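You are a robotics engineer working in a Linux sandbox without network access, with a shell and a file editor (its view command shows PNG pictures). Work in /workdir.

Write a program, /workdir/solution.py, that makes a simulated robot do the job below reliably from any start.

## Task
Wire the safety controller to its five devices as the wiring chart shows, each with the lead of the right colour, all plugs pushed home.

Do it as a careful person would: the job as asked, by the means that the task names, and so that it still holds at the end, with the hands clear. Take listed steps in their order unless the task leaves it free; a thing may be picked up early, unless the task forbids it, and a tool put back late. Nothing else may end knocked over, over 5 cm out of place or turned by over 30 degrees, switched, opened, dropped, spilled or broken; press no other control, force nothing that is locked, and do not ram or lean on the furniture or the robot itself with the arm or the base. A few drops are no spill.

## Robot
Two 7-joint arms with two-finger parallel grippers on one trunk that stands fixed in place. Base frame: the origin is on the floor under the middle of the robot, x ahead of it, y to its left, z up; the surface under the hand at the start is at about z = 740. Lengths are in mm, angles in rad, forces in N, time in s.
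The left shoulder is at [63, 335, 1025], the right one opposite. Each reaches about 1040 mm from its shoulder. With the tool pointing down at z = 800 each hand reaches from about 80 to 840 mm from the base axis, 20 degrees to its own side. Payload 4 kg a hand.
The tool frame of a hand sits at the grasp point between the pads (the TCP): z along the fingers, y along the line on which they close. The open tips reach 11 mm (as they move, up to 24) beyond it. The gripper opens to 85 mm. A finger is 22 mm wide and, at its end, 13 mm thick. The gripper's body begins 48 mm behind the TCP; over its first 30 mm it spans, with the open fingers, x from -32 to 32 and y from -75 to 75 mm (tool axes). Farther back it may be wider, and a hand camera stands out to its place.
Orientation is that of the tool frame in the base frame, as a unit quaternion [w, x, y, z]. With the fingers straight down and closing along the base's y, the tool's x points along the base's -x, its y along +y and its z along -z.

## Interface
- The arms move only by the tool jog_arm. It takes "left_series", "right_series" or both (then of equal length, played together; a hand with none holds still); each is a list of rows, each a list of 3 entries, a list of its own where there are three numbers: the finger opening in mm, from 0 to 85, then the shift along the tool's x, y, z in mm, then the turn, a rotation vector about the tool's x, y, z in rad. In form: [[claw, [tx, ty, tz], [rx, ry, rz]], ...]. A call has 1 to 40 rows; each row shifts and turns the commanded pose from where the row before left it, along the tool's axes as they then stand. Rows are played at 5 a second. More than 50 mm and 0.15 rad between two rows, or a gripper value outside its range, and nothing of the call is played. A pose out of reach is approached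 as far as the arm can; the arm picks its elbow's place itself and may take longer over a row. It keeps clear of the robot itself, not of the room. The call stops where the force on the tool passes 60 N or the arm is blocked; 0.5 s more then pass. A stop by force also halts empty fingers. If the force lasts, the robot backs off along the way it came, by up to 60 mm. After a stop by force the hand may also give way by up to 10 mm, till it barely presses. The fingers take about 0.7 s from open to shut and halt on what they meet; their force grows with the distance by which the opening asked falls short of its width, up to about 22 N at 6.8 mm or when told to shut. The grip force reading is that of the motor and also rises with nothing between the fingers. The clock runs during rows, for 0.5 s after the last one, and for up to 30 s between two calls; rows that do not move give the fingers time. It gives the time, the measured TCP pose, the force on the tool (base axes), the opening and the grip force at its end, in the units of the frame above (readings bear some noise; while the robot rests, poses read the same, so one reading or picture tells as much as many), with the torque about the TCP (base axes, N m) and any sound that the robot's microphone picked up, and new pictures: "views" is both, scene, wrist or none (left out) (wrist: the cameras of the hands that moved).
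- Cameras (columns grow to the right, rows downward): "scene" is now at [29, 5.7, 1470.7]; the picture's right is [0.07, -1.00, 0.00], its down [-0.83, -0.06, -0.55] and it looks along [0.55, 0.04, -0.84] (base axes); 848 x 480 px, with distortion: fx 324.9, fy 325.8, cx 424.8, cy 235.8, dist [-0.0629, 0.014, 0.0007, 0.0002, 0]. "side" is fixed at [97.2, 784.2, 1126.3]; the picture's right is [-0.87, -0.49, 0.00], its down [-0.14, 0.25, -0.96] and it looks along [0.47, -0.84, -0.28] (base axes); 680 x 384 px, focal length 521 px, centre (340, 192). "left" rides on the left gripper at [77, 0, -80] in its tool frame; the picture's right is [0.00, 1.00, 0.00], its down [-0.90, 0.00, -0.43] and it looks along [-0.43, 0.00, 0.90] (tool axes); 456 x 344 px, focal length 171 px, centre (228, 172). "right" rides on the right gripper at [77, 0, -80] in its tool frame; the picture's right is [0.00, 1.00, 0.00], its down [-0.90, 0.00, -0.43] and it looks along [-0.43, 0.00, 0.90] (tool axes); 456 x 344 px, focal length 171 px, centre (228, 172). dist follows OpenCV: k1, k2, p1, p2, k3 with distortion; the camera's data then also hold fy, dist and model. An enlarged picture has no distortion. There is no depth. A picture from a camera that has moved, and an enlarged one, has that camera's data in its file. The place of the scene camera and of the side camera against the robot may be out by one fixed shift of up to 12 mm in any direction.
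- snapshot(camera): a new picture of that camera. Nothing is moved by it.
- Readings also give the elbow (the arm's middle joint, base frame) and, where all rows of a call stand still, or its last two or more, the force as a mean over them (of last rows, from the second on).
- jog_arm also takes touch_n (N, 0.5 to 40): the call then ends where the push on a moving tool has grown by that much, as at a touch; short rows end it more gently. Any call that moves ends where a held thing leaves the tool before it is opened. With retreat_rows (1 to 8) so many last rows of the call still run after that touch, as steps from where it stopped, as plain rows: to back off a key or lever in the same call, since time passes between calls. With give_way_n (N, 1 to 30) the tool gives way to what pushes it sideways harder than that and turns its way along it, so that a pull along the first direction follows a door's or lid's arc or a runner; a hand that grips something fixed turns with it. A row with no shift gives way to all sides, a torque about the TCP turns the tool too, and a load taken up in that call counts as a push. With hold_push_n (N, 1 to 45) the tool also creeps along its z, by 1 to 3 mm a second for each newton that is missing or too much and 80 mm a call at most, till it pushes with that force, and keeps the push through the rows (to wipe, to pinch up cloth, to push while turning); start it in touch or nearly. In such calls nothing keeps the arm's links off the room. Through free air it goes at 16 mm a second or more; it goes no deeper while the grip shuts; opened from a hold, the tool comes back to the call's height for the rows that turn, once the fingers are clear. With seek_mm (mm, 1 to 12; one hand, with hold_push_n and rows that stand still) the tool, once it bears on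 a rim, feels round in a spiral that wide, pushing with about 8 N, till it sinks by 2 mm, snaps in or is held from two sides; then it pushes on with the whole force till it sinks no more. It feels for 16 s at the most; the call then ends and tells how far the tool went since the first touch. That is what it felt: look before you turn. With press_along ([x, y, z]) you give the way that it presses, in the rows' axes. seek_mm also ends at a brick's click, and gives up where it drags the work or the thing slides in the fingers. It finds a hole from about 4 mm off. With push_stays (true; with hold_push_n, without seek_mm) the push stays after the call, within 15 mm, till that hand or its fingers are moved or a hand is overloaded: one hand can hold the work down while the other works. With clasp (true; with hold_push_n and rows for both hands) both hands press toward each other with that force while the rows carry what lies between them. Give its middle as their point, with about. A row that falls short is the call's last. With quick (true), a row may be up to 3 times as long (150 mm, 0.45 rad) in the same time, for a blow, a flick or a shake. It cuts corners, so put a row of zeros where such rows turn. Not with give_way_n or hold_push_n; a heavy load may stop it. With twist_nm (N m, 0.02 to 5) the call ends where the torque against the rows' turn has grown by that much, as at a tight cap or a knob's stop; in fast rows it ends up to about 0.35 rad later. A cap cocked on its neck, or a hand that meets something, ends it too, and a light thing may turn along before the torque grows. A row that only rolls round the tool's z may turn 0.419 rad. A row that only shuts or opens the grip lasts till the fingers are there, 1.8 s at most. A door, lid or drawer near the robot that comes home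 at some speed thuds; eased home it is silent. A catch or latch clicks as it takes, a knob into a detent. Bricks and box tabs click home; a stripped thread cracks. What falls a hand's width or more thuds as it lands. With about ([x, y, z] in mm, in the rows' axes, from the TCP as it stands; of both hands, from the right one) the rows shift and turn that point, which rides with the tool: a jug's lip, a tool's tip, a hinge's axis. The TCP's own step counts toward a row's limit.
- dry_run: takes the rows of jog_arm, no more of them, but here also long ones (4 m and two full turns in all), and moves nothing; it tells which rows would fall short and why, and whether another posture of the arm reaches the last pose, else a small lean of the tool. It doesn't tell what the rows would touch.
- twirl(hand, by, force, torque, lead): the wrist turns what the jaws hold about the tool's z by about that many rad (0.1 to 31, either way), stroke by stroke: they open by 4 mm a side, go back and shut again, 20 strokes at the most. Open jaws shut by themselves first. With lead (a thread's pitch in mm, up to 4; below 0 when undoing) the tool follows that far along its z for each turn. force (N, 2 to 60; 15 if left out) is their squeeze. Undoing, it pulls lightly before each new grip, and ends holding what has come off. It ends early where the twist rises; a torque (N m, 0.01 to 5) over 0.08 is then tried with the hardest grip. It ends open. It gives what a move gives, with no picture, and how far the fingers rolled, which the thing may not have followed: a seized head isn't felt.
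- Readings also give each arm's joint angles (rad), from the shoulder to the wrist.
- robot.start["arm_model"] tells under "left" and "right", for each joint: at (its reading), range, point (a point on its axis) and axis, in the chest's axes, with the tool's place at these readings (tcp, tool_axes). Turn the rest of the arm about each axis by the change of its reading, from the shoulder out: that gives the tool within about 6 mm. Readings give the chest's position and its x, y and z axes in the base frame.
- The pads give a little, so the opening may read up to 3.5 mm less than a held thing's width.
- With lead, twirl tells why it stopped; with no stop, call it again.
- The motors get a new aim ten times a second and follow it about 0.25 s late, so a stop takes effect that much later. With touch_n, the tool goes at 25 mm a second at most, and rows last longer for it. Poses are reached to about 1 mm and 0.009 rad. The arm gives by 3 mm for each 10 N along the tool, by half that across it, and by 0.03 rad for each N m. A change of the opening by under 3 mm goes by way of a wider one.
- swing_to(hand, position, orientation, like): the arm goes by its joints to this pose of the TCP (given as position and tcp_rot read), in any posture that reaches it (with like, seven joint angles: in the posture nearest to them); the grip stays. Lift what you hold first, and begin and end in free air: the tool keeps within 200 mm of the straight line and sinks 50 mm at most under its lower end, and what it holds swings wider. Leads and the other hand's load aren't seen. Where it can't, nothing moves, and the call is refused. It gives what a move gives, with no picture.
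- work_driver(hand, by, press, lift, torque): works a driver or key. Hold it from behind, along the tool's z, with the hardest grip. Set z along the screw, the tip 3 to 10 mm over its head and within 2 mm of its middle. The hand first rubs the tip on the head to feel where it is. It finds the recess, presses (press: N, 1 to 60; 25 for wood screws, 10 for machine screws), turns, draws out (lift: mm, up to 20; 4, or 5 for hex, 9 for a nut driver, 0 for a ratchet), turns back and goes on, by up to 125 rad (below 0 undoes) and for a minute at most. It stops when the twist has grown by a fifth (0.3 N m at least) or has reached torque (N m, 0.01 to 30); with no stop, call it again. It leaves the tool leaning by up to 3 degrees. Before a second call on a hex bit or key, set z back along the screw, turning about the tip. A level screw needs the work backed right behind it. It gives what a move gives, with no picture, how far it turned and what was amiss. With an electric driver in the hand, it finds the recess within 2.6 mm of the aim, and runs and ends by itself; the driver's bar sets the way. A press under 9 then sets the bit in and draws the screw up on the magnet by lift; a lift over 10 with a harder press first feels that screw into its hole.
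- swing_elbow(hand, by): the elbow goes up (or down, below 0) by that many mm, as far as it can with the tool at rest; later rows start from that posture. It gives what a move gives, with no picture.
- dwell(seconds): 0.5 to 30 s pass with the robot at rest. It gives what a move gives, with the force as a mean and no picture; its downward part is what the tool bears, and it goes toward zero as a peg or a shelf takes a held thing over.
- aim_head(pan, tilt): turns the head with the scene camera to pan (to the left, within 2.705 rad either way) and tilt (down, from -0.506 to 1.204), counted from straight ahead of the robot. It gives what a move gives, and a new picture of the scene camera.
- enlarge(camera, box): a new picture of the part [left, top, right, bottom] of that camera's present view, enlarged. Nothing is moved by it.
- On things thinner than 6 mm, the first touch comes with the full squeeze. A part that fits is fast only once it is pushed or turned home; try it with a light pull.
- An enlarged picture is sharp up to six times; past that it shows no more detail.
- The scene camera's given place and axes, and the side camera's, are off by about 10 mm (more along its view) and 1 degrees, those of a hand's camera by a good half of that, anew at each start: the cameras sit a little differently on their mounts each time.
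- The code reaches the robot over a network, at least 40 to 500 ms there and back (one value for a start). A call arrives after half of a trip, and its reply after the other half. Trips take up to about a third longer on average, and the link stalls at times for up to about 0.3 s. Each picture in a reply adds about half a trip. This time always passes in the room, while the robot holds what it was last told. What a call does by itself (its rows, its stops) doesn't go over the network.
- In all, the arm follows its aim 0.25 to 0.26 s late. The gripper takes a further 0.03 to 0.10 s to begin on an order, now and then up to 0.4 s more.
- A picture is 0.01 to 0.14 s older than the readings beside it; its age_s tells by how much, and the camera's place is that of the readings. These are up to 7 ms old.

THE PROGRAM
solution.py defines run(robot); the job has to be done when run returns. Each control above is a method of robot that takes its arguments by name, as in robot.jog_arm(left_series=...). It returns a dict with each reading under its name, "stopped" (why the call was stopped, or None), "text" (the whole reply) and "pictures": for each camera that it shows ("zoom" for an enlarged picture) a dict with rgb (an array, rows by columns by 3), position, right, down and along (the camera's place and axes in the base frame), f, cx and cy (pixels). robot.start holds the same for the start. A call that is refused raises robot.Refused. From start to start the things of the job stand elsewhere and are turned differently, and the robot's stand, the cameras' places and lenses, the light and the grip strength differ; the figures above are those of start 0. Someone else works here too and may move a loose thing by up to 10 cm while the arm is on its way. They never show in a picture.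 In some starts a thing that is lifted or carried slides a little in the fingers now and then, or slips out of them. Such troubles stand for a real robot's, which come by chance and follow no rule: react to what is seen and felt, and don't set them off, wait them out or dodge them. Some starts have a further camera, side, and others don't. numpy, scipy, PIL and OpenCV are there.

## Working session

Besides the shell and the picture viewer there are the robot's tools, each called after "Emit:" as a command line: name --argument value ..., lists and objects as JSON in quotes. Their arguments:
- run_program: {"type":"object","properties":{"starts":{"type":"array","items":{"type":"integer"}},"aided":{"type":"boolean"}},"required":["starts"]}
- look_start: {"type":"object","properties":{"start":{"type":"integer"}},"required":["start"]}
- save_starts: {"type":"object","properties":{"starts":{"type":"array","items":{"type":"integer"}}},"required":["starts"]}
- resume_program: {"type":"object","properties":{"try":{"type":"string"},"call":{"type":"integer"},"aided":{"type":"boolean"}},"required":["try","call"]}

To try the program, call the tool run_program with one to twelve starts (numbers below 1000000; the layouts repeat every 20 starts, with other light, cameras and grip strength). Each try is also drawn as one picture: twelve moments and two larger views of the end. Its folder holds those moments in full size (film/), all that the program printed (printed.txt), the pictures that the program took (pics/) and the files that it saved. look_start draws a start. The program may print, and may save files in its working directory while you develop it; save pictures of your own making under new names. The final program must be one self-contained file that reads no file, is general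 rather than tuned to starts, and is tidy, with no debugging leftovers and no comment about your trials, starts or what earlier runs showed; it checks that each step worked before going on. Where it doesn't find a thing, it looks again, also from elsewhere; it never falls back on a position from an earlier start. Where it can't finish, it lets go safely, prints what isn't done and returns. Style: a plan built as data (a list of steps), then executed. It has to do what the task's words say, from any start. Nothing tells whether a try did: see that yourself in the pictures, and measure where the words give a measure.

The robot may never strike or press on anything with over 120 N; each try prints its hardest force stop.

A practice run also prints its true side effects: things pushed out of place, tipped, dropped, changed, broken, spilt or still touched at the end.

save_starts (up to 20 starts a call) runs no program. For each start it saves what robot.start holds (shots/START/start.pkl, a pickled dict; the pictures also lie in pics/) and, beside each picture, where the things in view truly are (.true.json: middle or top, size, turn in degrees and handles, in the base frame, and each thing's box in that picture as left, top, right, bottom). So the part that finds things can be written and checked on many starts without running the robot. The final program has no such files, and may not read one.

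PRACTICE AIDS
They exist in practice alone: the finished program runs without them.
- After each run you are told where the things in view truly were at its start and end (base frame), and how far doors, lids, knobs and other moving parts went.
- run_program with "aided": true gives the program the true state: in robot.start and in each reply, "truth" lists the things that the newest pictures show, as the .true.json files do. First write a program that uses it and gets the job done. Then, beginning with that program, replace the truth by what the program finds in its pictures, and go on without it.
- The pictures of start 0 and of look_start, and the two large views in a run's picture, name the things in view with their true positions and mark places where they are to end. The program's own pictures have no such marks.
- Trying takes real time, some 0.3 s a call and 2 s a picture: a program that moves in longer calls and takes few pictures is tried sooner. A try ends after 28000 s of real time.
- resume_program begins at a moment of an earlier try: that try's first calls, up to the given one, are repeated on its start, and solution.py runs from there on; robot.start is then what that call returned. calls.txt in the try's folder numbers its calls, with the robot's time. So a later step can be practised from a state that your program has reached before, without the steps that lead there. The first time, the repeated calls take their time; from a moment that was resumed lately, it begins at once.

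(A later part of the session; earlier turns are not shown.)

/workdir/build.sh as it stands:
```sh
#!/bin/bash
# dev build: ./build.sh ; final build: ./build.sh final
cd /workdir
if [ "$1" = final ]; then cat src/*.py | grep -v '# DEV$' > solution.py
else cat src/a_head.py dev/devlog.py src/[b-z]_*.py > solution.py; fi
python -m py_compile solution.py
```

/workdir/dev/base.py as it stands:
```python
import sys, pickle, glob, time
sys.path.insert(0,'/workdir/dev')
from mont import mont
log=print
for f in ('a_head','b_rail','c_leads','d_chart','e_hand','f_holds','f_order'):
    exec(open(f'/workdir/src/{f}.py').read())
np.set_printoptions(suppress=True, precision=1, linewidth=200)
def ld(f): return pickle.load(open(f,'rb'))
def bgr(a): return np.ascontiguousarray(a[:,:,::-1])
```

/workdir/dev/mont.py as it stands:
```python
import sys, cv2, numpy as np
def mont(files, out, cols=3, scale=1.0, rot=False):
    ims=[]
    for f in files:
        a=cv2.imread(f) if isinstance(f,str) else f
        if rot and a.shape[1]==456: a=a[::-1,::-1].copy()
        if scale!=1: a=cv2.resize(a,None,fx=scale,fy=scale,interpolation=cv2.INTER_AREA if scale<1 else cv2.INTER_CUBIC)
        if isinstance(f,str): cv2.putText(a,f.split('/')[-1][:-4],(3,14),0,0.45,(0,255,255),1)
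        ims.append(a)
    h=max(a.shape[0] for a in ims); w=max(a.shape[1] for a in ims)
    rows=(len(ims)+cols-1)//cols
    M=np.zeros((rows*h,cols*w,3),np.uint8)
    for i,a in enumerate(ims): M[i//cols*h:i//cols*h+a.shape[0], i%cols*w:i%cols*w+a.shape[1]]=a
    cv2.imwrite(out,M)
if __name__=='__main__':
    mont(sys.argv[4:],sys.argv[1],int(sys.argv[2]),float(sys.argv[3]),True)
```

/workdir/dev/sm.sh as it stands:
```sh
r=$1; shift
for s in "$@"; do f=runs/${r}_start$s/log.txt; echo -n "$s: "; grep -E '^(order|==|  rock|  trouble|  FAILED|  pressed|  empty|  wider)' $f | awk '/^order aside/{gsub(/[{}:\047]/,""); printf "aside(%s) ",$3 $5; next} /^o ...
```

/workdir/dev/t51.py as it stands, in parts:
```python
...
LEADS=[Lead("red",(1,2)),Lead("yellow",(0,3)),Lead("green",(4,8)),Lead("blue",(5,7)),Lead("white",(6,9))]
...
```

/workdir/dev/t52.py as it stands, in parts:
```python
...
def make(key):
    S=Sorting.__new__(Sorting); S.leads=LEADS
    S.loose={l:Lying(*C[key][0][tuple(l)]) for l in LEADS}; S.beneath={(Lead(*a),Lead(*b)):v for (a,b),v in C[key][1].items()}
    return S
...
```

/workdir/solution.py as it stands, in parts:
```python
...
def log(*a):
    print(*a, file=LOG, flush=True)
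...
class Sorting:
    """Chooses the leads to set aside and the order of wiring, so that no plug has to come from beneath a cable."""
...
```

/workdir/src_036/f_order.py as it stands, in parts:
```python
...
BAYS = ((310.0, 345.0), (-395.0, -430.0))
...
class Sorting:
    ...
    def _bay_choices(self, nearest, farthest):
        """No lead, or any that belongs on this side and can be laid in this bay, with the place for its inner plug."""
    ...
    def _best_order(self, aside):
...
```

```bash
cd /workdir && cat > dev/t53.py <<'E'
exec(open('/workdir/dev/base.py').read())
ims=[]
for r,fs in (('036_start246',(1,4)),):
    for f in fs:
        d=ld(f'runs/{r}/over{f:03d}.pkl'); ims.append(bgr(d['pics'][1]['rgb']))
for f in sorted(glob.glob('runs/036_start246/near*.pkl'))[:2]:
    ims.append(cv2.resize(bgr(ld(f)['pic']['rgb'])[::-1,::-1],None,fx=1.4,fy=1.4))
mont(ims,'v/b.png',2)
E
python dev/t53.py; bash dev/sm.sh 022 66; bash dev/sm.sh 024 86; bash dev/sm.sh 025 66; bash dev/sm.sh 027 106; bash dev/sm.sh 028 126 146; bash dev/sm.sh 030 166
```

```text
66: aside(white) wa [white_plug] [white_plug] [white_plug] [white_plug] [FAILED lay the white] | [white_plug] [white_plug] [white_plug] [white_plug] [white_plug] [white_plug] [white_plug] [white_plug] [white_plug] [FAILED plug the white] w9 b7 b5 r2~ r2~ r2 r1 y0~ y0 y3~ [wider [0.4 0.3 4.3]] y3~ y3~ y3~ y3 [plug_did] y3~ y3~ y3 [wider [-0.3 1.3 14.8]] [plug_did] y3~ [FAILED plug the yellow] g4 [wider [1.4 0.1 8.7]] [fingers_closed] g4 g8 | y3~ y3~ y3 [wider [0.6 0.7 9.5]] [plug_did] y3~ [wider [-2.8 -2.1 4.] y3 [wider [0.3 0.8 8.7]] [lead_caught] y3 [white_plug] [white_plug] [white_plug] [white_plug] [white_plug] [white_plug] [white_plug] [white_plug] [white_plug] [FAILED plug the white] | [pressed green 4 3.0] [FAILED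 press the green] [white_plug] [white_plug] [white_plug] [white_plug] [white_plug] [white_plug] [white_plug] [white_plug] [white_plug] [FAILED plug the white] | [white_plug] [white_plug] [white_plug] [white_plug] [white_plug] [white_plug] [white_plug] [white_plug] [white_plug] [FAILED plug the white] g4~ g4 [plug_did] g4~ [wider [ 1.4 -0.3] g4~ [wider [-0.4 -0.9 4.2]] [fingers_closed] g4~ [wider [ 0.2 -0.3] g4~ [wider [ 0.1 -0.2] g4~ g4~ [wider [ 0. -0.9] g4~ [wider [-1.1 0.3 4.3]] [FAILED plug the green] |  2 pop 10 snap 
86: aside(white) wa wa | b7 b5 r2~ r2~ r2 r1 y0~ y0 y3~ y3~ y3~ y3~ y3 g4~ g4 g8 w6~ w6~ [wider [1.7 0.5 4.4]] [fingers_closed] w6~ [fingers_closed] w6~ [wider [0.1 0.6 6.] [lead_caught] w6~ [wider [0.6 0.1 3.2]] [lead_caught] w6 w9~ w9 |   gaps 0.5 0.0 0.5 0.0 1.5 1.0 1.0 0.0 -0.5 -1.5 10 snap 
66: 
106: [FAILED measure the sockets] aside(white) wa wa | b7 b5 r2~ r2~ r2 r1 y0~ y0 y3~ y3~ y3~ [wider [0.6 0.2 4.3]] y3~ [wider [-0.4 1.4 4.6]] y3~ [wider [-0.4 0.5 4.4]] [fingers_closed] y3 RRw6 [wider [ 0.4 -0.4] [finger_landed] w6~ w6 w9 [wider [ 0.5 -0.2] [finger_landed] w9 [wider [ 0.2 -0.6] RRRRRRRRRR[plug_did] w9 [wider [ 0.1 0.] [finger_landed] w9 [wider [ 0.2 -1.] RRRRRRRRRR[plug_did] w9 [wider [ 0.6 0.2] [finger_landed] w9 [wider [ 0.6 -0.6] [finger_landed] w9~ [wider [ 0.8 -0.1] w9 [wider [-0.3 -0.2 10.3]] [finger_landed] w9 [wider [-0.1 -0.9 10.] [finger_landed] [FAILED plug the white] g4~ g4 g8~ [wider [ 0. -0.] g8~ [wider [-0.7 0.5 2.8]] g8~ g8 [wider [ 0.8 0.6] [finger_landed] g8~ [wider [ 1. -0.5] [lead_caught] g8~ g8 [wider [0.5 0.8 6.2]] [finger_landed] g8 RR| w9~ w9~ w9~ w9 RR|   gaps 0.0 0.5 0.5 1.0 0.5 0.5 -0.5 -0.5 0.0 1.0 10 snap 
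126: aside(white) wa wa | w6 w9~ w9 RRRb7 b5 r2~ r2~ r2 r1 y0~ y0 [plug_slipped] y0~ y0~ y0~ y0~ y0 y3~ [wider [-0.3 -0. 3.4]] [fingers_closed] y3~ [wider [-0.4 -0.3 3.6]] [fingers_closed] y3~ [wider [0.1 0.5 3.6]] y3~ [wider [-0.4 0.1 3.6]] y3 [is_in] y3 RRRg4 g8 |   gaps 0.0 0.0 -1.5 0.0 0.5 0.5 0.0 -0.5 0.0 1.5 10 snap 
146: aside(white) wa wa | b7 b5 r2~ r2~ r2 r1 y0~ y0 y3~ [fingers_closed] y3~ y3~ [wider [0.2 0.3 4.] y3 RRg4~ g4 g8~ [wider [-0.1 1.5 15.1]] [finger_landed] g8 w6~ w6 w9~ w9 RR|   gaps 1.0 0.5 0.0 0.0 0.5 0.0 0.0 -1.0 0.0 -1.0 10 snap 
166: aside(white) wa wa | b7 b5 r2~ r2~ r2 r1 y0~ y0 y3~ y3~ y3 [plug_slipped] y3 w6~ [fingers_closed] w6 [wider [ 0.7 -0.2] [finger_landed] w6~ [wider [0.4 0.2 8.3]] [fingers_closed] w6~ [wider [0.3 0.6 6.] [finger_landed] w6 w9~ w9 g4~ [wider [-0.2 -0. 4.8]] [fingers_closed] g4~ [wider [ 0.7 0.2] [finger_landed] g4~ [wider [0.1 0.2 4.7]] [fingers_closed] g4~ g4 g8 |   gaps 0.5 0.5 0.0 -0.5 0.5 1.0 -1.0 -0.5 0.5 0.0 10 snap 
```

View /workdir/v/b.png

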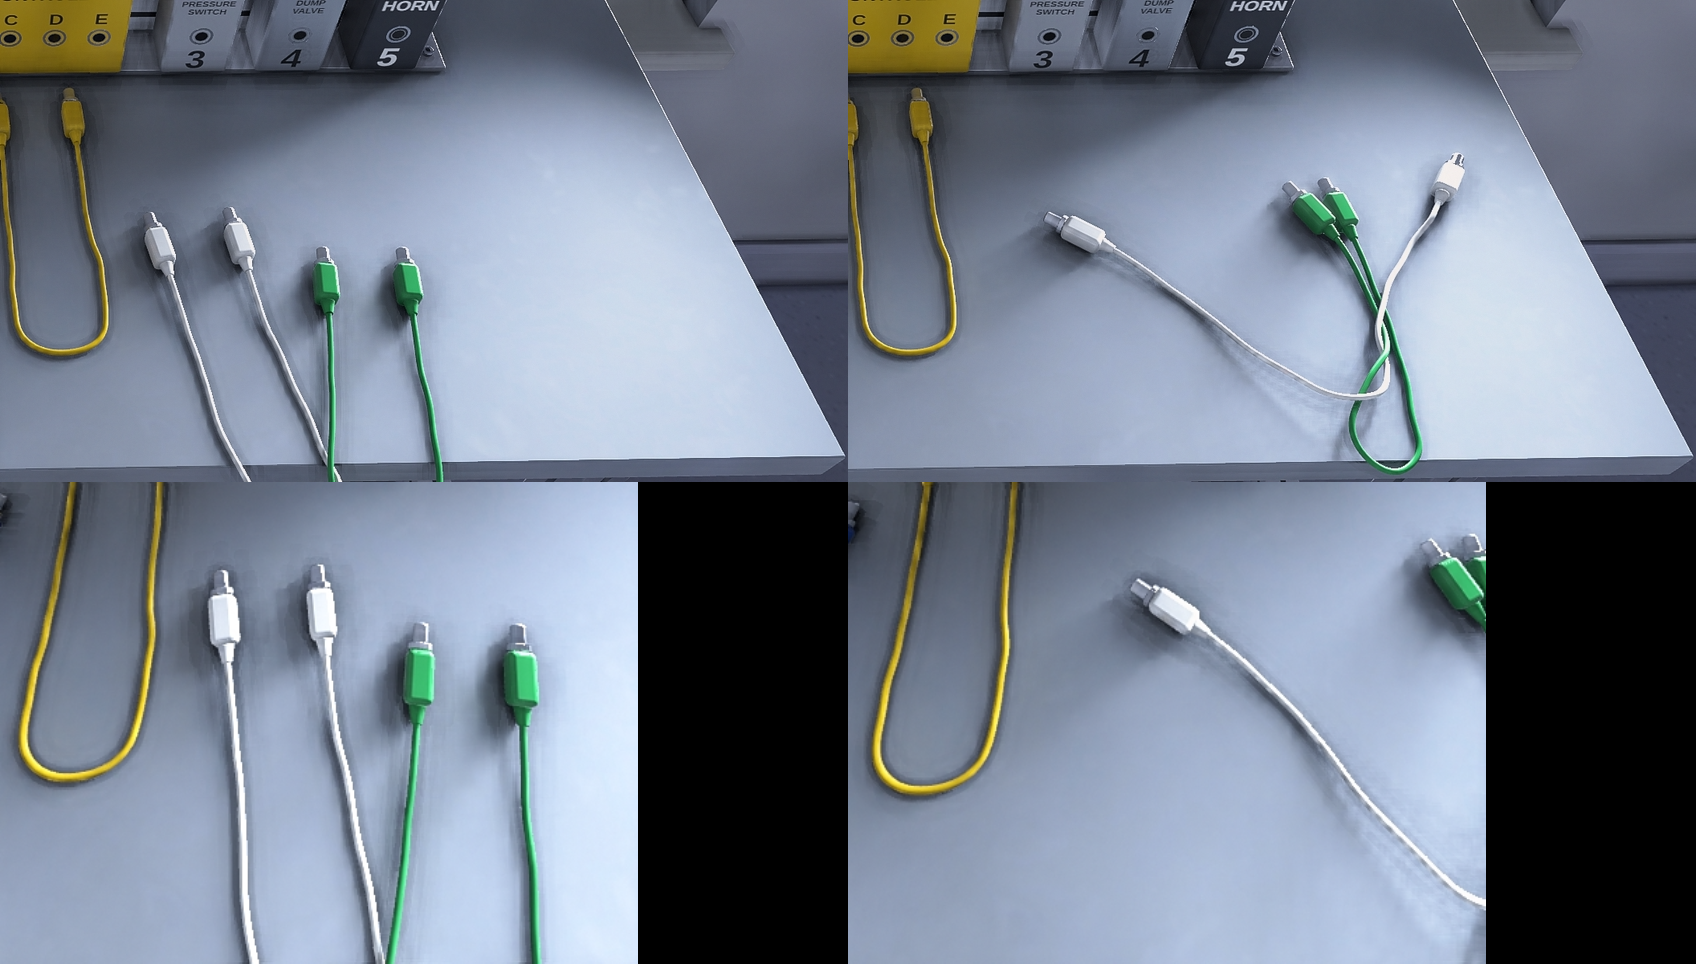

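```bash
cd /workdir && cat > dev/t54.py <<'E'
exec(open('/workdir/dev/t52.py').read().split("if __name__")[0])
for r in ('036_start226','036_start246','036_start266','036_start306'):
    S=make((r,0))
    print(r,{a.colour[0]+'<'+b.colour[0]:round(float(v),2) for (a,b),v in S.beneath.items() if v})
    for wg in (None,0.2,0.4,1.0):
        if wg: S.beneath[LEADS[4],LEADS[2]]=wg
        ch=[{**a,**b} for a,b in product(*(S._bay_choices(*bay) for bay in BAYS))]
        res=sorted((round(float(S._best_order(c)[0]),2),''.join(l.colour[0] for l in c),''.join(l.colour[0] for l in S._best_order(c)[1])) for c in ch)
        print('   ',wg,res)
im=bgr(ld('runs/036_start246/survey.pkl')['full']['rgb'])
cv2.imwrite('v/b.png',cv2.resize(im[200:380,300:640],None,fx=4,fy=4,interpolation=cv2.INTER_CUBIC))
E
python dev/t54.py
```

```text
Traceback (most recent call last):
  File "/workdir/dev/t54.py", line 1, in <module>
    exec(open('/workdir/dev/t52.py').read().split("if __name__")[0])
    ~~~~^^^^^^^^^^^^^^^^^^^^^^^^^^^^^^^^^^^^^^^^^^^^^^^^^^^^^^^^^^^^
  File "<string>", line 1
    exec(open('/workdir/dev/t51.py').read().split("
                                                  ^
SyntaxError: unterminated string literal (detected at line 1)
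```

View /workdir/v/b.png

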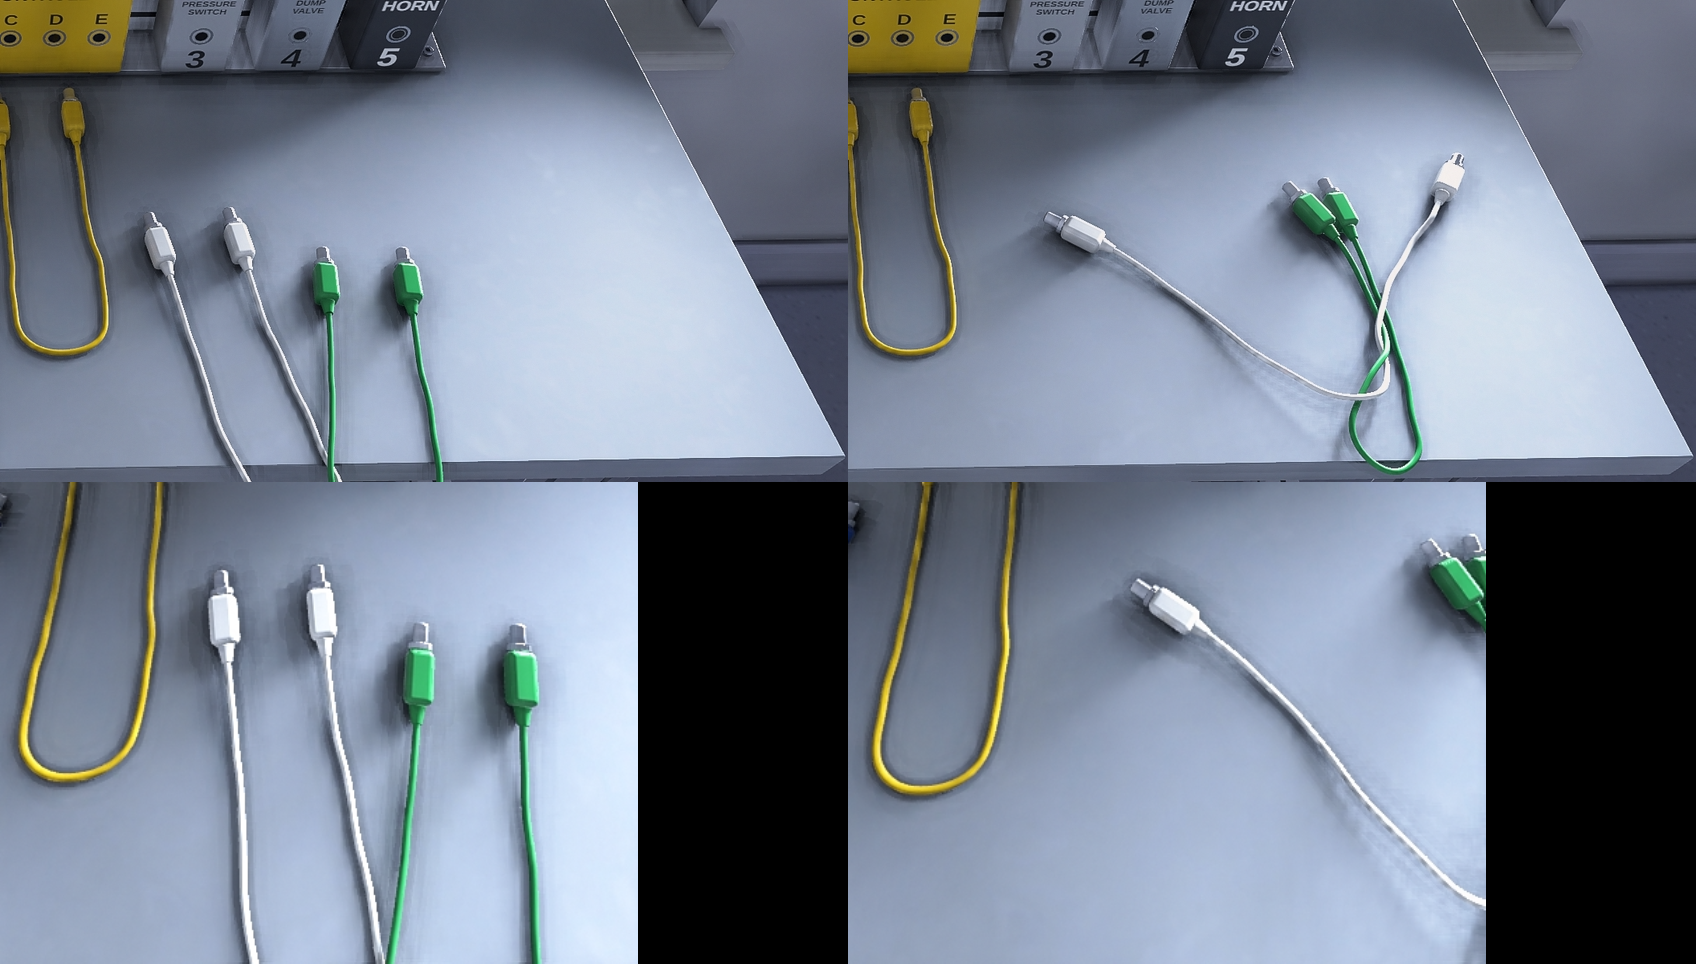

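```bash
cd /workdir && sed -i '1s/.*/exec(open("\/workdir\/dev\/t52.py").read().rsplit("if __name__",1)[0])/' dev/t54.py && sed -i 's/fx=4,fy=4/fx=3,fy=3/' dev/t54.py && python dev/t54.py
```

```text
036_start226 {'r<b': 1.0, 'r<w': 0.3, 'b<r': 0.09, 'w<g': 0.46}
    None [(3.3, 'w', 'brygw'), (3.7, 'g', 'wbryg'), (4.08, '', 'brygw'), (5.26, 'rw', 'bygrw'), (5.64, 'r', 'ygwbr'), (5.66, 'rg', 'wbygr')]
    0.2 [(2.65, 'w', 'brygw'), (3.47, '', 'wbryg'), (3.7, 'g', 'wbryg'), (4.61, 'rw', 'bygrw'), (5.43, 'r', 'wbygr'), (5.66, 'rg', 'wbygr')]
    0.4 [(3.15, 'w', 'brygw'), (3.7, 'g', 'wbryg'), (3.97, '', 'wbryg'), (5.11, 'rw', 'bygrw'), (5.64, 'r', 'ygwbr'), (5.66, 'rg', 'wbygr')]
    1.0 [(3.7, 'g', 'wbryg'), (4.08, '', 'brygw'), (4.65, 'w', 'brygw'), (5.64, 'r', 'ygwbr'), (5.66, 'rg', 'wbygr'), (6.61, 'rw', 'bygrw')]
036_start246 {'r<b': 1.0, 'b<r': 0.09}
    None [(2.15, 'w', 'brygw'), (2.97, '', 'wbryg'), (3.7, 'g', 'wbryg'), (3.87, 'rw', 'bygrw'), (4.7, 'r', 'wbygr'), (5.42, 'rg', 'wbygr')]
    0.2 [(2.65, 'w', 'brygw'), (3.47, '', 'wbryg'), (3.7, 'g', 'wbryg'), (4.37, 'rw', 'bygrw'), (5.2, 'r', 'wbygr'), (5.42, 'rg', 'wbygr')]
    0.4 [(3.15, 'w', 'brygw'), (3.7, 'g', 'wbryg'), (3.89, '', 'brygw'), (4.87, 'rw', 'bygrw'), (5.4, 'r', 'ygwbr'), (5.42, 'rg', 'wbygr')]
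    1.0 [(3.7, 'g', 'wbryg'), (3.89, '', 'brygw'), (4.65, 'w', 'brygw'), (5.4, 'r', 'ygwbr'), (5.42, 'rg', 'wbygr'), (6.37, 'rw', 'bygrw')]
036_start266 {'r<b': 1.0, 'b<r': 0.09}
    None [(2.15, 'w', 'brygw'), (2.98, '', 'wbryg'), (3.7, 'g', 'wbryg'), (3.87, 'rw', 'bygrw'), (4.7, 'r', 'wbygr'), (5.42, 'rg', 'wbygr')]
    0.2 [(2.65, 'w', 'brygw'), (3.48, '', 'wbryg'), (3.7, 'g', 'wbryg'), (4.37, 'rw', 'bygrw'), (5.2, 'r', 'wbygr'), (5.42, 'rg', 'wbygr')]
    0.4 [(3.15, 'w', 'brygw'), (3.7, 'g', 'wbryg'), (3.98, '', 'wbryg'), (4.87, 'rw', 'bygrw'), (5.4, 'r', 'ygwbr'), (5.42, 'rg', 'wbygr')]
    1.0 [(3.7, 'g', 'wbryg'), (3.99, '', 'brygw'), (4.65, 'w', 'brygw'), (5.4, 'r', 'ygwbr'), (5.42, 'rg', 'wbygr'), (6.37, 'rw', 'bygrw')]
036_start306 {'r<b': 1.0, 'b<r': 0.09}
    None [(2.15, 'w', 'brygw'), (2.98, '', 'wbryg'), (3.69, 'g', 'wbryg'), (3.87, 'rw', 'bygrw'), (4.7, 'r', 'wbygr'), (5.41, 'rg', 'wbygr')]
    0.2 [(2.65, 'w', 'brygw'), (3.48, '', 'wbryg'), (3.69, 'g', 'wbryg'), (4.37, 'rw', 'bygrw'), (5.2, 'r', 'wbygr'), (5.41, 'rg', 'wbygr')]
    0.4 [(3.15, 'w', 'brygw'), (3.69, 'g', 'wbryg'), (3.93, '', 'brygw'), (4.87, 'rw', 'bygrw'), (5.4, 'r', 'ygwbr'), (5.41, 'rg', 'wbygr')]
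    1.0 [(3.69, 'g', 'wbryg'), (3.93, '', 'brygw'), (4.65, 'w', 'brygw'), (5.4, 'r', 'ygwbr'), (5.41, 'rg', 'wbygr'), (6.37, 'rw', 'bygrw')]
```

```bash
cd /workdir && cat > dev/exp10.py <<'E'


_run = run
def run(robot):
    v = int(robot.start['pictures']['scene']['rgb'][::7, ::7].astype(int).sum()) % 4
    log('order aside variant', v)
    def aside(self):
        by = {lead.colour: lead for lead in self.leads}
        return {by['green']: -395.0} if v < 2 else {} if v == 2 else {by['white']: -395.0}
    Sorting.aside = aside
    if v == 3:
        order = Sorting.order
        Sorting.order = lambda self: sorted(order(self), key=lambda lead: lead.colour != 'white')
    print('variant', v)
    _run(robot)
E
./build.sh && cat dev/exp10.py >> solution.py
```

```text
(no output)
```

Emit:
run_program --starts '[226,246,266,286,306,326,346,366,206,166]'

```text
start 226: the program ran to its end; ended at 1164 s after 438 calls; force stops 0; side effects: none; picture: runs/037_start226/film.png
truly, at the start (base frame, mm): red lead middle [489.0, 92.0, 744.0]; red plug middle [586.0, 174.0, 748.0], turned -70.0 degrees; red plug middle [617.0, 122.0, 748.0], turned -60.0 degrees; yellow lead middle [518.0, -95.0, 743.0]; yellow plug middle [643.0, -60.0, 748.0], turned -88.0 degrees; yellow plug middle [645.0, -120.0, 748.0], turned -88.0 degrees; green lead middle [361.0, -305.0, 740.0]; green plug middle [486.0, -291.0, 748.0], turned -98.0 degrees; green plug middle [485.0, -350.0, 748.0], turned -97.0 degrees; blue lead middle [459.0, 51.0, 743.0]; blue plug middle [589.0, 50.0, 748.0], turned -102.0 degrees; blue plug middle [575.0, -7.0, 748.0], turned -104.0 degrees; white lead middle [397.0, -225.0, 743.0]; white plug middle [519.0, -174.0, 748.0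], turned -80.0 degrees; white plug middle [523.0, -233.0, 748.0], turned -84.0 degrees
truly, at the end (base frame, mm): red lead middle [568.0, 7.0, 768.0]; red plug middle [677.0, 85.0, 790.0], turned -89.0 degrees; red plug middle [677.0, 3.0, 790.0], turned -91.0 degrees; yellow lead middle [565.0, 56.0, 765.0]; yellow plug middle [677.0, 165.0, 790.0], turned -90.0 degrees; yellow plug middle [677.0, -34.0, 791.0], turned -89.0 degrees; green lead middle [594.0, -197.0, 774.0]; green plug middle [677.0, -305.0, 791.0], turned 176.0 degrees; green plug middle [677.0, -70.0, 790.0], turned -110.0 degrees; blue lead middle [566.0, -129.0, 765.0]; blue plug middle [677.0, -105.0, 790.0], turned -91.0 degrees; blue plug middle [677.0, -224.0, 790.0], turned -91.0 degrees; white lead middle [602.0, -259.0, 774.0]; white plug middle [677.0, -384.0, 790.0], turned -92.0 degrees; white plug middle [677.0, -142.0, 790.0], turned -108.0 degrees
variant 3
All five leads are wired and their plugs are home.

start 246: the program ran to its end; ended at 844 s after 304 calls; force stops 0; side effects: none; picture: runs/037_start246/film.png
truly, at the start (base frame, mm): red lead middle [489.0, 92.0, 744.0]; red plug middle [586.0, 174.0, 748.0], turned -70.0 degrees; red plug middle [617.0, 122.0, 748.0], turned -60.0 degrees; yellow lead middle [518.0, -95.0, 743.0]; yellow plug middle [643.0, -60.0, 748.0], turned -88.0 degrees; yellow plug middle [645.0, -120.0, 748.0], turned -88.0 degrees; green lead middle [361.0, -305.0, 740.0]; green plug middle [486.0, -291.0, 748.0], turned -98.0 degrees; green plug middle [485.0, -350.0, 748.0], turned -97.0 degrees; blue lead middle [459.0, 51.0, 743.0]; blue plug middle [589.0, 50.0, 748.0], turned -102.0 degrees; blue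 plug middle [575.0, -7.0, 748.0], turned -104.0 degrees; white lead middle [397.0, -225.0, 743.0]; white plug middle [519.0, -174.0, 748.0], turned -80.0 degrees; white plug middle [523.0, -233.0, 748.0], turned -84.0 degrees
truly, at the end (base frame, mm): red lead middle [570.0, 12.0, 770.0]; red plug middle [677.0, 85.0, 790.0], turned -89.0 degrees; red plug middle [677.0, 3.0, 790.0], turned -92.0 degrees; yellow lead middle [565.0, 56.0, 765.0]; yellow plug middle [677.0, 165.0, 791.0], turned -90.0 degrees; yellow plug middle [677.0, -33.0, 790.0], turned -91.0 degrees; green lead middle [572.0, -204.0, 771.0]; green plug middle [676.0, -70.0, 791.0], turned -89.0 degrees; green plug middle [677.0, -305.0, 791.0], turned -90.0 degrees; blue lead middle [570.0, -123.0, 769.0]; blue plug middle [677.0, -106.0, 789.0], turned -88.0 degrees; blue plug middle [677.0, -224.0, 790.0], turned -91.0 degrees; white lead middle [572.0, -249.0, 771.0]; white plug middle [677.0, -142.0, 790.0], turned -90.0 degrees; white plug middle [677.0, -385.0, 790.0], turned -90.0 degrees
variant 2
All five leads are wired and their plugs are home.

start 266: the program ran to its end; ended at 1271 s after 421 calls; force stops 0; side effects: none; picture: runs/037_start266/film.png
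truly, at the start (base frame, mm): red lead middle [489.0, 92.0, 744.0]; red plug middle [586.0, 174.0, 748.0], turned -70.0 degrees; red plug middle [617.0, 122.0, 748.0], turned -60.0 degrees; yellow lead middle [518.0, -95.0, 743.0]; yellow plug middle [643.0, -60.0, 748.0], turned -88.0 degrees; yellow plug middle [645.0, -120.0, 748.0], turned -88.0 degrees; green lead middle [361.0, -305.0, 740.0]; green plug middle [486.0, -291.0, 748.0], turned -98.0 degrees; green plug middle [485.0, -350.0, 748.0], turned -97.0 degrees; blue lead middle [459.0, 51.0, 743.0]; blue plug middle [589.0, 50.0, 748.0], turned -102.0 degrees; blue plug middle [575.0, -7.0, 748.0], turned -104.0 degrees; white lead middle [397.0, -225.0, 743.0]; white plug middle [519.0, -174.0, 748.0], turned -80.0 degrees; white plug middle [523.0, -233.0, 748.0], turned -84.0 degrees
truly, at the end (base frame, mm): red lead middle [570.0, 4.0, 768.0]; red plug middle [677.0, 85.0, 790.0], turned -89.0 degrees; red plug middle [677.0, 2.0, 790.0], turned -90.0 degrees; yellow lead middle [566.0, 58.0, 765.0]; yellow plug middle [677.0, 165.0, 790.0], turned -90.0 degrees; yellow plug middle [677.0, -34.0, 791.0], turned -89.0 degrees; green lead middle [574.0, -195.0, 771.0]; green plug middle [677.0, -304.0, 791.0], turned 27.0 degrees; green plug middle [677.0, -70.0, 790.0], turned -90.0 degrees; blue lead middle [569.0, -131.0, 762.0]; blue plug middle [676.0, -106.0, 789.0], turned -89.0 degrees; blue plug middle [677.0, -224.0, 790.0], turned -91.0 degrees; white lead middle [597.0, -260.0, 762.0]; white plug middle [677.0, -384.0, 789.0], turned -91.0 degrees; white plug middle [677.0, -142.0, 790.0], turned -141.0 degrees
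variant 3
Could not find the controller and the devices this time: the controller is not in sight.
Setback with the green lead: the lead caught on something.
All five leads are wired and their plugs are home.

start 286: the program ran to its end; ended at 895 s after 330 calls; force stops 0; side effects: none; picture: runs/037_start286/film.png
truly, at the start (base frame, mm): red lead middle [489.0, 92.0, 744.0]; red plug middle [586.0, 174.0, 748.0], turned -70.0 degrees; red plug middle [617.0, 122.0, 748.0], turned -60.0 degrees; yellow lead middle [518.0, -95.0, 743.0]; yellow plug middle [643.0, -60.0, 748.0], turned -88.0 degrees; yellow plug middle [645.0, -120.0, 748.0], turned -88.0 degrees; green lead middle [361.0, -305.0, 740.0]; green plug middle [486.0, -291.0, 748.0], turned -98.0 degrees; green plug middle [485.0, -350.0, 748.0], turned -97.0 degrees; blue lead middle [459.0, 51.0, 743.0]; blue plug middle [589.0, 50.0, 748.0], turned -102.0 degrees; blue plug middle [575.0, -7.0, 748.0], turned -104.0 degrees; white lead middle [397.0, -225.0, 743.0]; white plug middle [519.0, -174.0, 748.0], turned -80.0 degrees; white plug middle [523.0, -233.0, 748.0], turned -84.0 degrees
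truly, at the end (base frame, mm): red lead middle [567.0, 16.0, 765.0]; red plug middle [677.0, 85.0, 790.0], turned -89.0 degrees; red plug middle [677.0, 2.0, 790.0], turned -90.0 degrees; yellow lead middle [566.0, 54.0, 763.0]; yellow plug middle [677.0, 165.0, 791.0], turned -90.0 degrees; yellow plug middle [677.0, -34.0, 790.0], turned -89.0 degrees; green lead middle [566.0, -189.0, 764.0]; green plug middle [677.0, -71.0, 790.0], turned -88.0 degrees; green plug middle [677.0, -304.0, 790.0], turned -92.0 degrees; blue lead middle [581.0, -113.0, 762.0]; blue plug middle [676.0, -105.0, 789.0], turned -92.0 degrees; blue plug middle [677.0, -224.0, 790.0], turned -91.0 degrees; white lead middle [570.0, -264.0, 766.0]; white plug middle [677.0, -142.0, 791.0], turned -90.0 degrees; white plug middle [677.0, -385.0, 790.0], turned -89.0 degrees
variant 2
Setback with the yellow lead: the lead caught on something.
Setback with the white lead: the lead caught on something.
All five leads are wired and their plugs are home.

start 306: the program ran to its end; ended at 1166 s after 448 calls; force stops 0; side effects: none; picture: runs/037_start306/film.png
truly, at the start (base frame, mm): red lead middle [489.0, 92.0, 744.0]; red plug middle [586.0, 174.0, 748.0], turned -70.0 degrees; red plug middle [617.0, 122.0, 748.0], turned -60.0 degrees; yellow lead middle [518.0, -95.0, 743.0]; yellow plug middle [643.0, -60.0, 748.0], turned -88.0 degrees; yellow plug middle [645.0, -120.0, 748.0], turned -88.0 degrees; green lead middle [361.0, -305.0, 740.0]; green plug middle [486.0, -291.0, 748.0], turned -98.0 degrees; green plug middle [485.0, -350.0, 748.0], turned -97.0 degrees; blue lead middle [459.0, 51.0, 743.0]; blue plug middle [589.0, 50.0, 748.0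], turned -102.0 degrees; blue plug middle [575.0, -7.0, 748.0], turned -104.0 degrees; white lead middle [397.0, -225.0, 743.0]; white plug middle [519.0, -174.0, 748.0], turned -80.0 degrees; white plug middle [523.0, -233.0, 748.0], turned -84.0 degrees
truly, at the end (base frame, mm): red lead middle [569.0, 11.0, 768.0]; red plug middle [677.0, 85.0, 790.0], turned -89.0 degrees; red plug middle [676.0, 3.0, 789.0], turned -91.0 degrees; yellow lead middle [566.0, 58.0, 765.0]; yellow plug middle [677.0, 165.0, 790.0], turned -90.0 degrees; yellow plug middle [677.0, -34.0, 791.0], turned -90.0 degrees; green lead middle [568.0, -189.0, 767.0]; green plug middle [677.0, -70.0, 791.0], turned -90.0 degrees; green plug middle [677.0, -305.0, 791.0], turned -90.0 degrees; blue lead middle [568.0, -125.0, 767.0]; blue plug middle [677.0, -105.0, 790.0], turned -91.0 degrees; blue plug middle [677.0, -224.0, 790.0], turned -91.0 degrees; white lead middle [582.0, -248.0, 768.0]; white plug middle [677.0, -142.0, 790.0], turned -90.0 degrees; white plug middle [677.0, -385.0, 790.0], turned -90.0 degrees
variant 1
Setback with the yellow lead: the lead caught on something.
Setback with the yellow lead: the lead caught on something.
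All five leads are wired and their plugs are home.

start 326: the program ran to its end; ended at 936 s after 345 calls; force stops 0; side effects: none; picture: runs/037_start326/film.png
truly, at the start (base frame, mm): red lead middle [489.0, 92.0, 744.0]; red plug middle [586.0, 174.0, 748.0], turned -70.0 degrees; red plug middle [617.0, 122.0, 748.0], turned -60.0 degrees; yellow lead middle [518.0, -95.0, 743.0]; yellow plug middle [643.0, -60.0, 748.0], turned -88.0 degrees; yellow plug middle [645.0, -120.0, 748.0], turned -88.0 degrees; green lead middle [361.0, -305.0, 740.0]; green plug middle [486.0, -291.0, 748.0], turned -98.0 degrees; green plug middle [485.0, -350.0, 748.0], turned -97.0 degrees; blue lead middle [459.0, 51.0, 743.0]; blue plug middle [589.0, 50.0, 748.0], turned -102.0 degrees; blue plug middle [575.0, -7.0, 748.0], turned -104.0 degrees; white lead middle [397.0, -225.0, 743.0]; white plug middle [519.0, -174.0, 748.0], turned -80.0 degrees; white plug middle [523.0, -233.0, 748.0], turned -84.0 degrees; wiring chart middle [859.0, -98.0, 913.0], turned -90.0 degrees
truly, at the end (base frame, mm): red lead middle [567.0, 10.0, 769.0]; red plug middle [676.0, 85.0, 789.0], turned -89.0 degrees; red plug middle [676.0, 3.0, 790.0], turned -91.0 degrees; yellow lead middle [564.0, 56.0, 765.0]; yellow plug middle [677.0, 165.0, 790.0], turned -90.0 degrees; yellow plug middle [676.0, -33.0, 791.0], turned -91.0 degrees; green lead middle [572.0, -203.0, 769.0]; green plug middle [677.0, -70.0, 791.0], turned -90.0 degrees; green plug middle [677.0, -305.0, 791.0], turned -90.0 degrees; blue lead middle [569.0, -123.0, 768.0]; blue plug middle [677.0, -106.0, 790.0], turned -90.0 degrees; blue plug middle [677.0, -224.0, 790.0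], turned -91.0 degrees; white lead middle [573.0, -247.0, 768.0]; white plug middle [677.0, -142.0, 790.0], turned -90.0 degrees; white plug middle [677.0, -384.0, 790.0], turned -91.0 degrees
variant 2
All five leads are wired and their plugs are home.

start 346: the program ran to its end; ended at 1209 s after 412 calls; force stops 0; side effects: none; picture: runs/037_start346/film.png
truly, at the start (base frame, mm): red lead middle [489.0, 92.0, 744.0]; red plug middle [586.0, 174.0, 748.0], turned -70.0 degrees; red plug middle [617.0, 122.0, 748.0], turned -60.0 degrees; yellow lead middle [518.0, -95.0, 743.0]; yellow plug middle [643.0, -60.0, 748.0], turned -88.0 degrees; yellow plug middle [645.0, -120.0, 748.0], turned -88.0 degrees; green lead middle [361.0, -305.0, 740.0]; green plug middle [486.0, -291.0, 748.0], turned -98.0 degrees; green plug middle [485.0, -350.0, 748.0], turned -97.0 degrees; blue lead middle [459.0, 51.0, 743.0]; blue plug middle [589.0, 50.0, 748.0], turned -102.0 degrees; blue plug middle [575.0, -7.0, 748.0], turned -104.0 degrees; white lead middle [397.0, -225.0, 743.0]; white plug middle [519.0, -174.0, 748.0], turned -80.0 degrees; white plug middle [523.0, -233.0, 748.0], turned -84.0 degrees
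truly, at the end (base frame, mm): red lead middle [567.0, 0.0, 766.0]; red plug middle [677.0, 85.0, 790.0], turned -88.0 degrees; red plug middle [676.0, 2.0, 790.0], turned -89.0 degrees; yellow lead middle [563.0, 63.0, 767.0]; yellow plug middle [677.0, 165.0, 790.0], turned -90.0 degrees; yellow plug middle [676.0, -33.0, 791.0], turned -110.0 degrees; green lead middle [568.0, -194.0, 768.0]; green plug middle [677.0, -70.0, 791.0], turned -155.0 degrees; green plug middle [676.0, -305.0, 789.0], turned -90.0 degrees; blue lead middle [564.0, -131.0, 767.0]; blue plug middle [677.0, -106.0, 790.0], turned -89.0 degrees; blue plug middle [677.0, -224.0, 790.0], turned -91.0 degrees; white lead middle [580.0, -248.0, 763.0]; white plug middle [676.0, -142.0, 790.0], turned 110.0 degrees; white plug middle [677.0, -385.0, 790.0], turned -90.0 degrees
variant 3
Setback with the yellow lead: the fingers closed to 0.0 mm.
All five leads are wired and their plugs are home.

start 366: the program ran to its end; ended at 1184 s after 411 calls; force stops 0; side effects: none; picture: runs/037_start366/film.png
truly, at the start (base frame, mm): red lead middle [489.0, 92.0, 744.0]; red plug middle [586.0, 174.0, 748.0], turned -70.0 degrees; red plug middle [617.0, 122.0, 748.0], turned -60.0 degrees; yellow lead middle [518.0, -95.0, 743.0]; yellow plug middle [643.0, -60.0, 748.0], turned -88.0 degrees; yellow plug middle [645.0, -120.0, 748.0], turned -88.0 degrees; green lead middle [361.0, -305.0, 740.0]; green plug middle [486.0, -291.0, 748.0], turned -98.0 degrees; green plug middle [485.0, -350.0, 748.0], turned -97.0 degrees; blue lead middle [459.0, 51.0, 743.0]; blue plug middle [589.0, 50.0, 748.0], turned -102.0 degrees; blue plug middle [575.0, -7.0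, 748.0], turned -104.0 degrees; white lead middle [397.0, -225.0, 743.0]; white plug middle [519.0, -174.0, 748.0], turned -80.0 degrees; white plug middle [523.0, -233.0, 748.0], turned -84.0 degrees
truly, at the end (base frame, mm): red lead middle [571.0, 16.0, 766.0]; red plug middle [677.0, 85.0, 790.0], turned -89.0 degrees; red plug middle [677.0, 2.0, 790.0], turned -90.0 degrees; yellow lead middle [568.0, 50.0, 764.0]; yellow plug middle [677.0, 165.0, 791.0], turned -90.0 degrees; yellow plug middle [677.0, -34.0, 791.0], turned -90.0 degrees; green lead middle [573.0, -202.0, 769.0]; green plug middle [677.0, -70.0, 791.0], turned -90.0 degrees; green plug middle [677.0, -305.0, 790.0], turned -90.0 degrees; blue lead middle [587.0, -108.0, 768.0]; blue plug middle [677.0, -105.0, 789.0], turned -91.0 degrees; blue plug middle [677.0, -224.0, 790.0], turned -91.0 degrees; white lead middle [571.0, -252.0, 762.0]; white plug middle [676.0, -142.0, 790.0], turned -90.0 degrees; white plug middle [677.0, -385.0, 790.0], turned -90.0 degrees
variant 3
All five leads are wired and their plugs are home.

start 206: the program ran to its end; ended at 810 s after 295 calls; force stops 0; side effects: none; picture: runs/037_start206/film.png
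truly, at the start (base frame, mm): red lead middle [489.0, 92.0, 744.0]; red plug middle [586.0, 174.0, 748.0], turned -70.0 degrees; red plug middle [617.0, 122.0, 748.0], turned -60.0 degrees; yellow lead middle [518.0, -95.0, 743.0]; yellow plug middle [643.0, -60.0, 748.0], turned -88.0 degrees; yellow plug middle [645.0, -120.0, 748.0], turned -88.0 degrees; green lead middle [361.0, -305.0, 740.0]; green plug middle [486.0, -291.0, 748.0], turned -98.0 degrees; green plug middle [485.0, -350.0, 748.0], turned -97.0 degrees; blue lead middle [459.0, 51.0, 743.0]; blue plug middle [589.0, 50.0, 748.0], turned -102.0 degrees; blue plug middle [575.0, -7.0, 748.0], turned -104.0 degrees; white lead middle [397.0, -225.0, 743.0]; white plug middle [519.0, -174.0, 748.0], turned -80.0 degrees; white plug middle [523.0, -233.0, 748.0], turned -84.0 degrees
truly, at the end (base frame, mm): red lead middle [570.0, 15.0, 764.0]; red plug middle [677.0, 85.0, 790.0], turned -89.0 degrees; red plug middle [677.0, 2.0, 790.0], turned -90.0 degrees; yellow lead middle [568.0, 50.0, 761.0]; yellow plug middle [677.0, 165.0, 790.0], turned -90.0 degrees; yellow plug middle [677.0, -34.0, 790.0], turned -90.0 degrees; green lead middle [572.0, -203.0, 769.0]; green plug middle [677.0, -70.0, 791.0], turned -89.0 degrees; green plug middle [677.0, -305.0, 791.0], turned -90.0 degrees; blue lead middle [586.0, -108.0, 768.0]; blue plug middle [677.0, -106.0, 790.0], turned -90.0 degrees; blue plug middle [677.0, -224.0, 790.0], turned -91.0 degrees; white lead middle [573.0, -248.0, 770.0]; white plug middle [677.0, -142.0, 790.0], turned -90.0 degrees; white plug middle [677.0, -385.0, 790.0], turned -90.0 degrees
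variant 2
All five leads are wired and their plugs are home.

start 166: the program ran to its end; ended at 1133 s after 444 calls; force stops 0; side effects: none; picture: runs/037_start166/film.png
truly, at the start (base frame, mm): red lead middle [489.0, 92.0, 744.0]; red plug middle [586.0, 174.0, 748.0], turned -70.0 degrees; red plug middle [617.0, 122.0, 748.0], turned -60.0 degrees; yellow lead middle [518.0, -95.0, 743.0]; yellow plug middle [643.0, -60.0, 748.0], turned -88.0 degrees; yellow plug middle [645.0, -120.0, 748.0], turned -88.0 degrees; green lead middle [361.0, -305.0, 740.0]; green plug middle [486.0, -291.0, 748.0], turned -98.0 degrees; green plug middle [485.0, -350.0, 748.0], turned -97.0 degrees; blue lead middle [459.0, 51.0, 743.0]; blue plug middle [589.0, 50.0, 748.0], turned -102.0 degrees; blue plug middle [575.0, -7.0, 748.0], turned -104.0 degrees; white lead middle [397.0, -225.0, 743.0]; white plug middle [519.0, -174.0, 748.0], turned -80.0 degrees; white plug middle [523.0, -233.0, 748.0], turned -84.0 degrees
truly, at the end (base frame, mm): red lead middle [570.0, 11.0, 769.0]; red plug middle [677.0, 85.0, 790.0], turned -89.0 degrees; red plug middle [676.0, 3.0, 790.0], turned -92.0 degrees; yellow lead middle [565.0, 54.0, 764.0]; yellow plug middle [677.0, 165.0, 790.0], turned -90.0 degrees; yellow plug middle [677.0, -34.0, 789.0], turned -90.0 degrees; green lead middle [574.0, -190.0, 773.0]; green plug middle [677.0, -305.0, 791.0], turned -1.0 degrees; green plug middle [676.0, -70.0, 790.0], turned -90.0 degrees; blue lead middle [570.0, -124.0, 766.0]; blue plug middle [677.0, -105.0, 790.0], turned -91.0 degrees; blue plug middle [676.0, -224.0, 789.0], turned -91.0 degrees; white lead middle [570.0, -263.0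, 763.0]; white plug middle [677.0, -142.0, 790.0], turned -90.0 degrees; white plug middle [677.0, -385.0, 790.0], turned -90.0 degrees
variant 2
Setback with the yellow lead: the lead caught on something.
Setback with the green lead: the fingers closed to 15.2 mm.
All five leads are wired and their plugs are home.
```

```bash
cd /workdir; for s in 246 286 326 206 166 226 266 346 366 306; do echo -n "$(head -1 runs/037_start$s/printed.txt) "; bash dev/sm.sh 037 $s | sed -e 's/\[wider [^]]*\]\]*//g' -e 's/gaps.*snap//' | tr -s ' ' | cut -c1-260; done; python dev/mont.py v/b.png 2 0.6 $(ls runs/037_start266/pics/*scene.png | head -3)
```

```text
variant 2 246: aside(variant) aside() | w9 w6 b7 b5 r2~ r2~ r2 r1 y0~ y0 y3~ y3 RRg4 g8 | 
variant 2 286: aside(variant) aside() | b7 b5 r2~ r2~ r2 r1 y0~ y0 y3~ [lead_caught] y3 RRRg4 g8 w9~ [lead_caught] w9 w6 | 
variant 2 326: aside(variant) aside() | w9 w6 b7 b5 r2~ r2~ r2 r1 RRRRRy0~ y0~ y0 y3~ y3~ y3 RRg4 g8 | 
variant 2 206: aside(variant) aside() | w9 w6 b7 b5 r2~ r2~ r2 r1 y0~ y0 y3~ y3 g4 g8 | 
variant 2 166: aside(variant) aside() | w9 w6 b7 b5 r2~ r2~ r2 r1 y0~ y0 y3~ [lead_caught] y3~ y3~ y3~ y3~ y3 RRg4 g8~ [fingers_closed] g8~ g8~ g8~ g8 | 
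variant 3 226: aside(variant) aside(white) wa wa | w6 w9~ w9~ w9~ w9 b7 b5 r2~ r2~ r2 r1 y0~ y0 y3~ y3~ y3 g4 g8~ g8~ g8~ g8 | 
variant 3 266: aside(variant) [FAILED find the controller] aside(white) wa wa | w6 w9~ w9 b7 b5 r2~ r2~ r2 r1 y0~ y0 y3~ y3~ y3 RRg4~ g4 g8~ [lead_caught] g8~ g8 | 
variant 3 346: aside(variant) aside(white) wa wa~ wa | w6 RRw9~ w9~ w9 b7 b5 r2~ r2~ r2 r1 y0~ y0 y3~ [fingers_closed] y3~ y3 g4 g8 RRRRRRR| 
variant 3 366: aside(variant) aside(white) wa wa | w6~ w6 w9 RRb7 b5 r2~ r2~ r2 r1 y0~ y0~ y0~ y0 y3~ y3~ y3 g4~ g4 g8 | 
variant 1 306: aside(variant) aside(green) ga ga | w9~ w9~ w9 w6 b7 b5 r2~ r2~ r2 r1 y0~ y0 y3~ [lead_caught] y3~ [lead_caught] y3~ y3~ y3~ y3 g4 g8 | 
```

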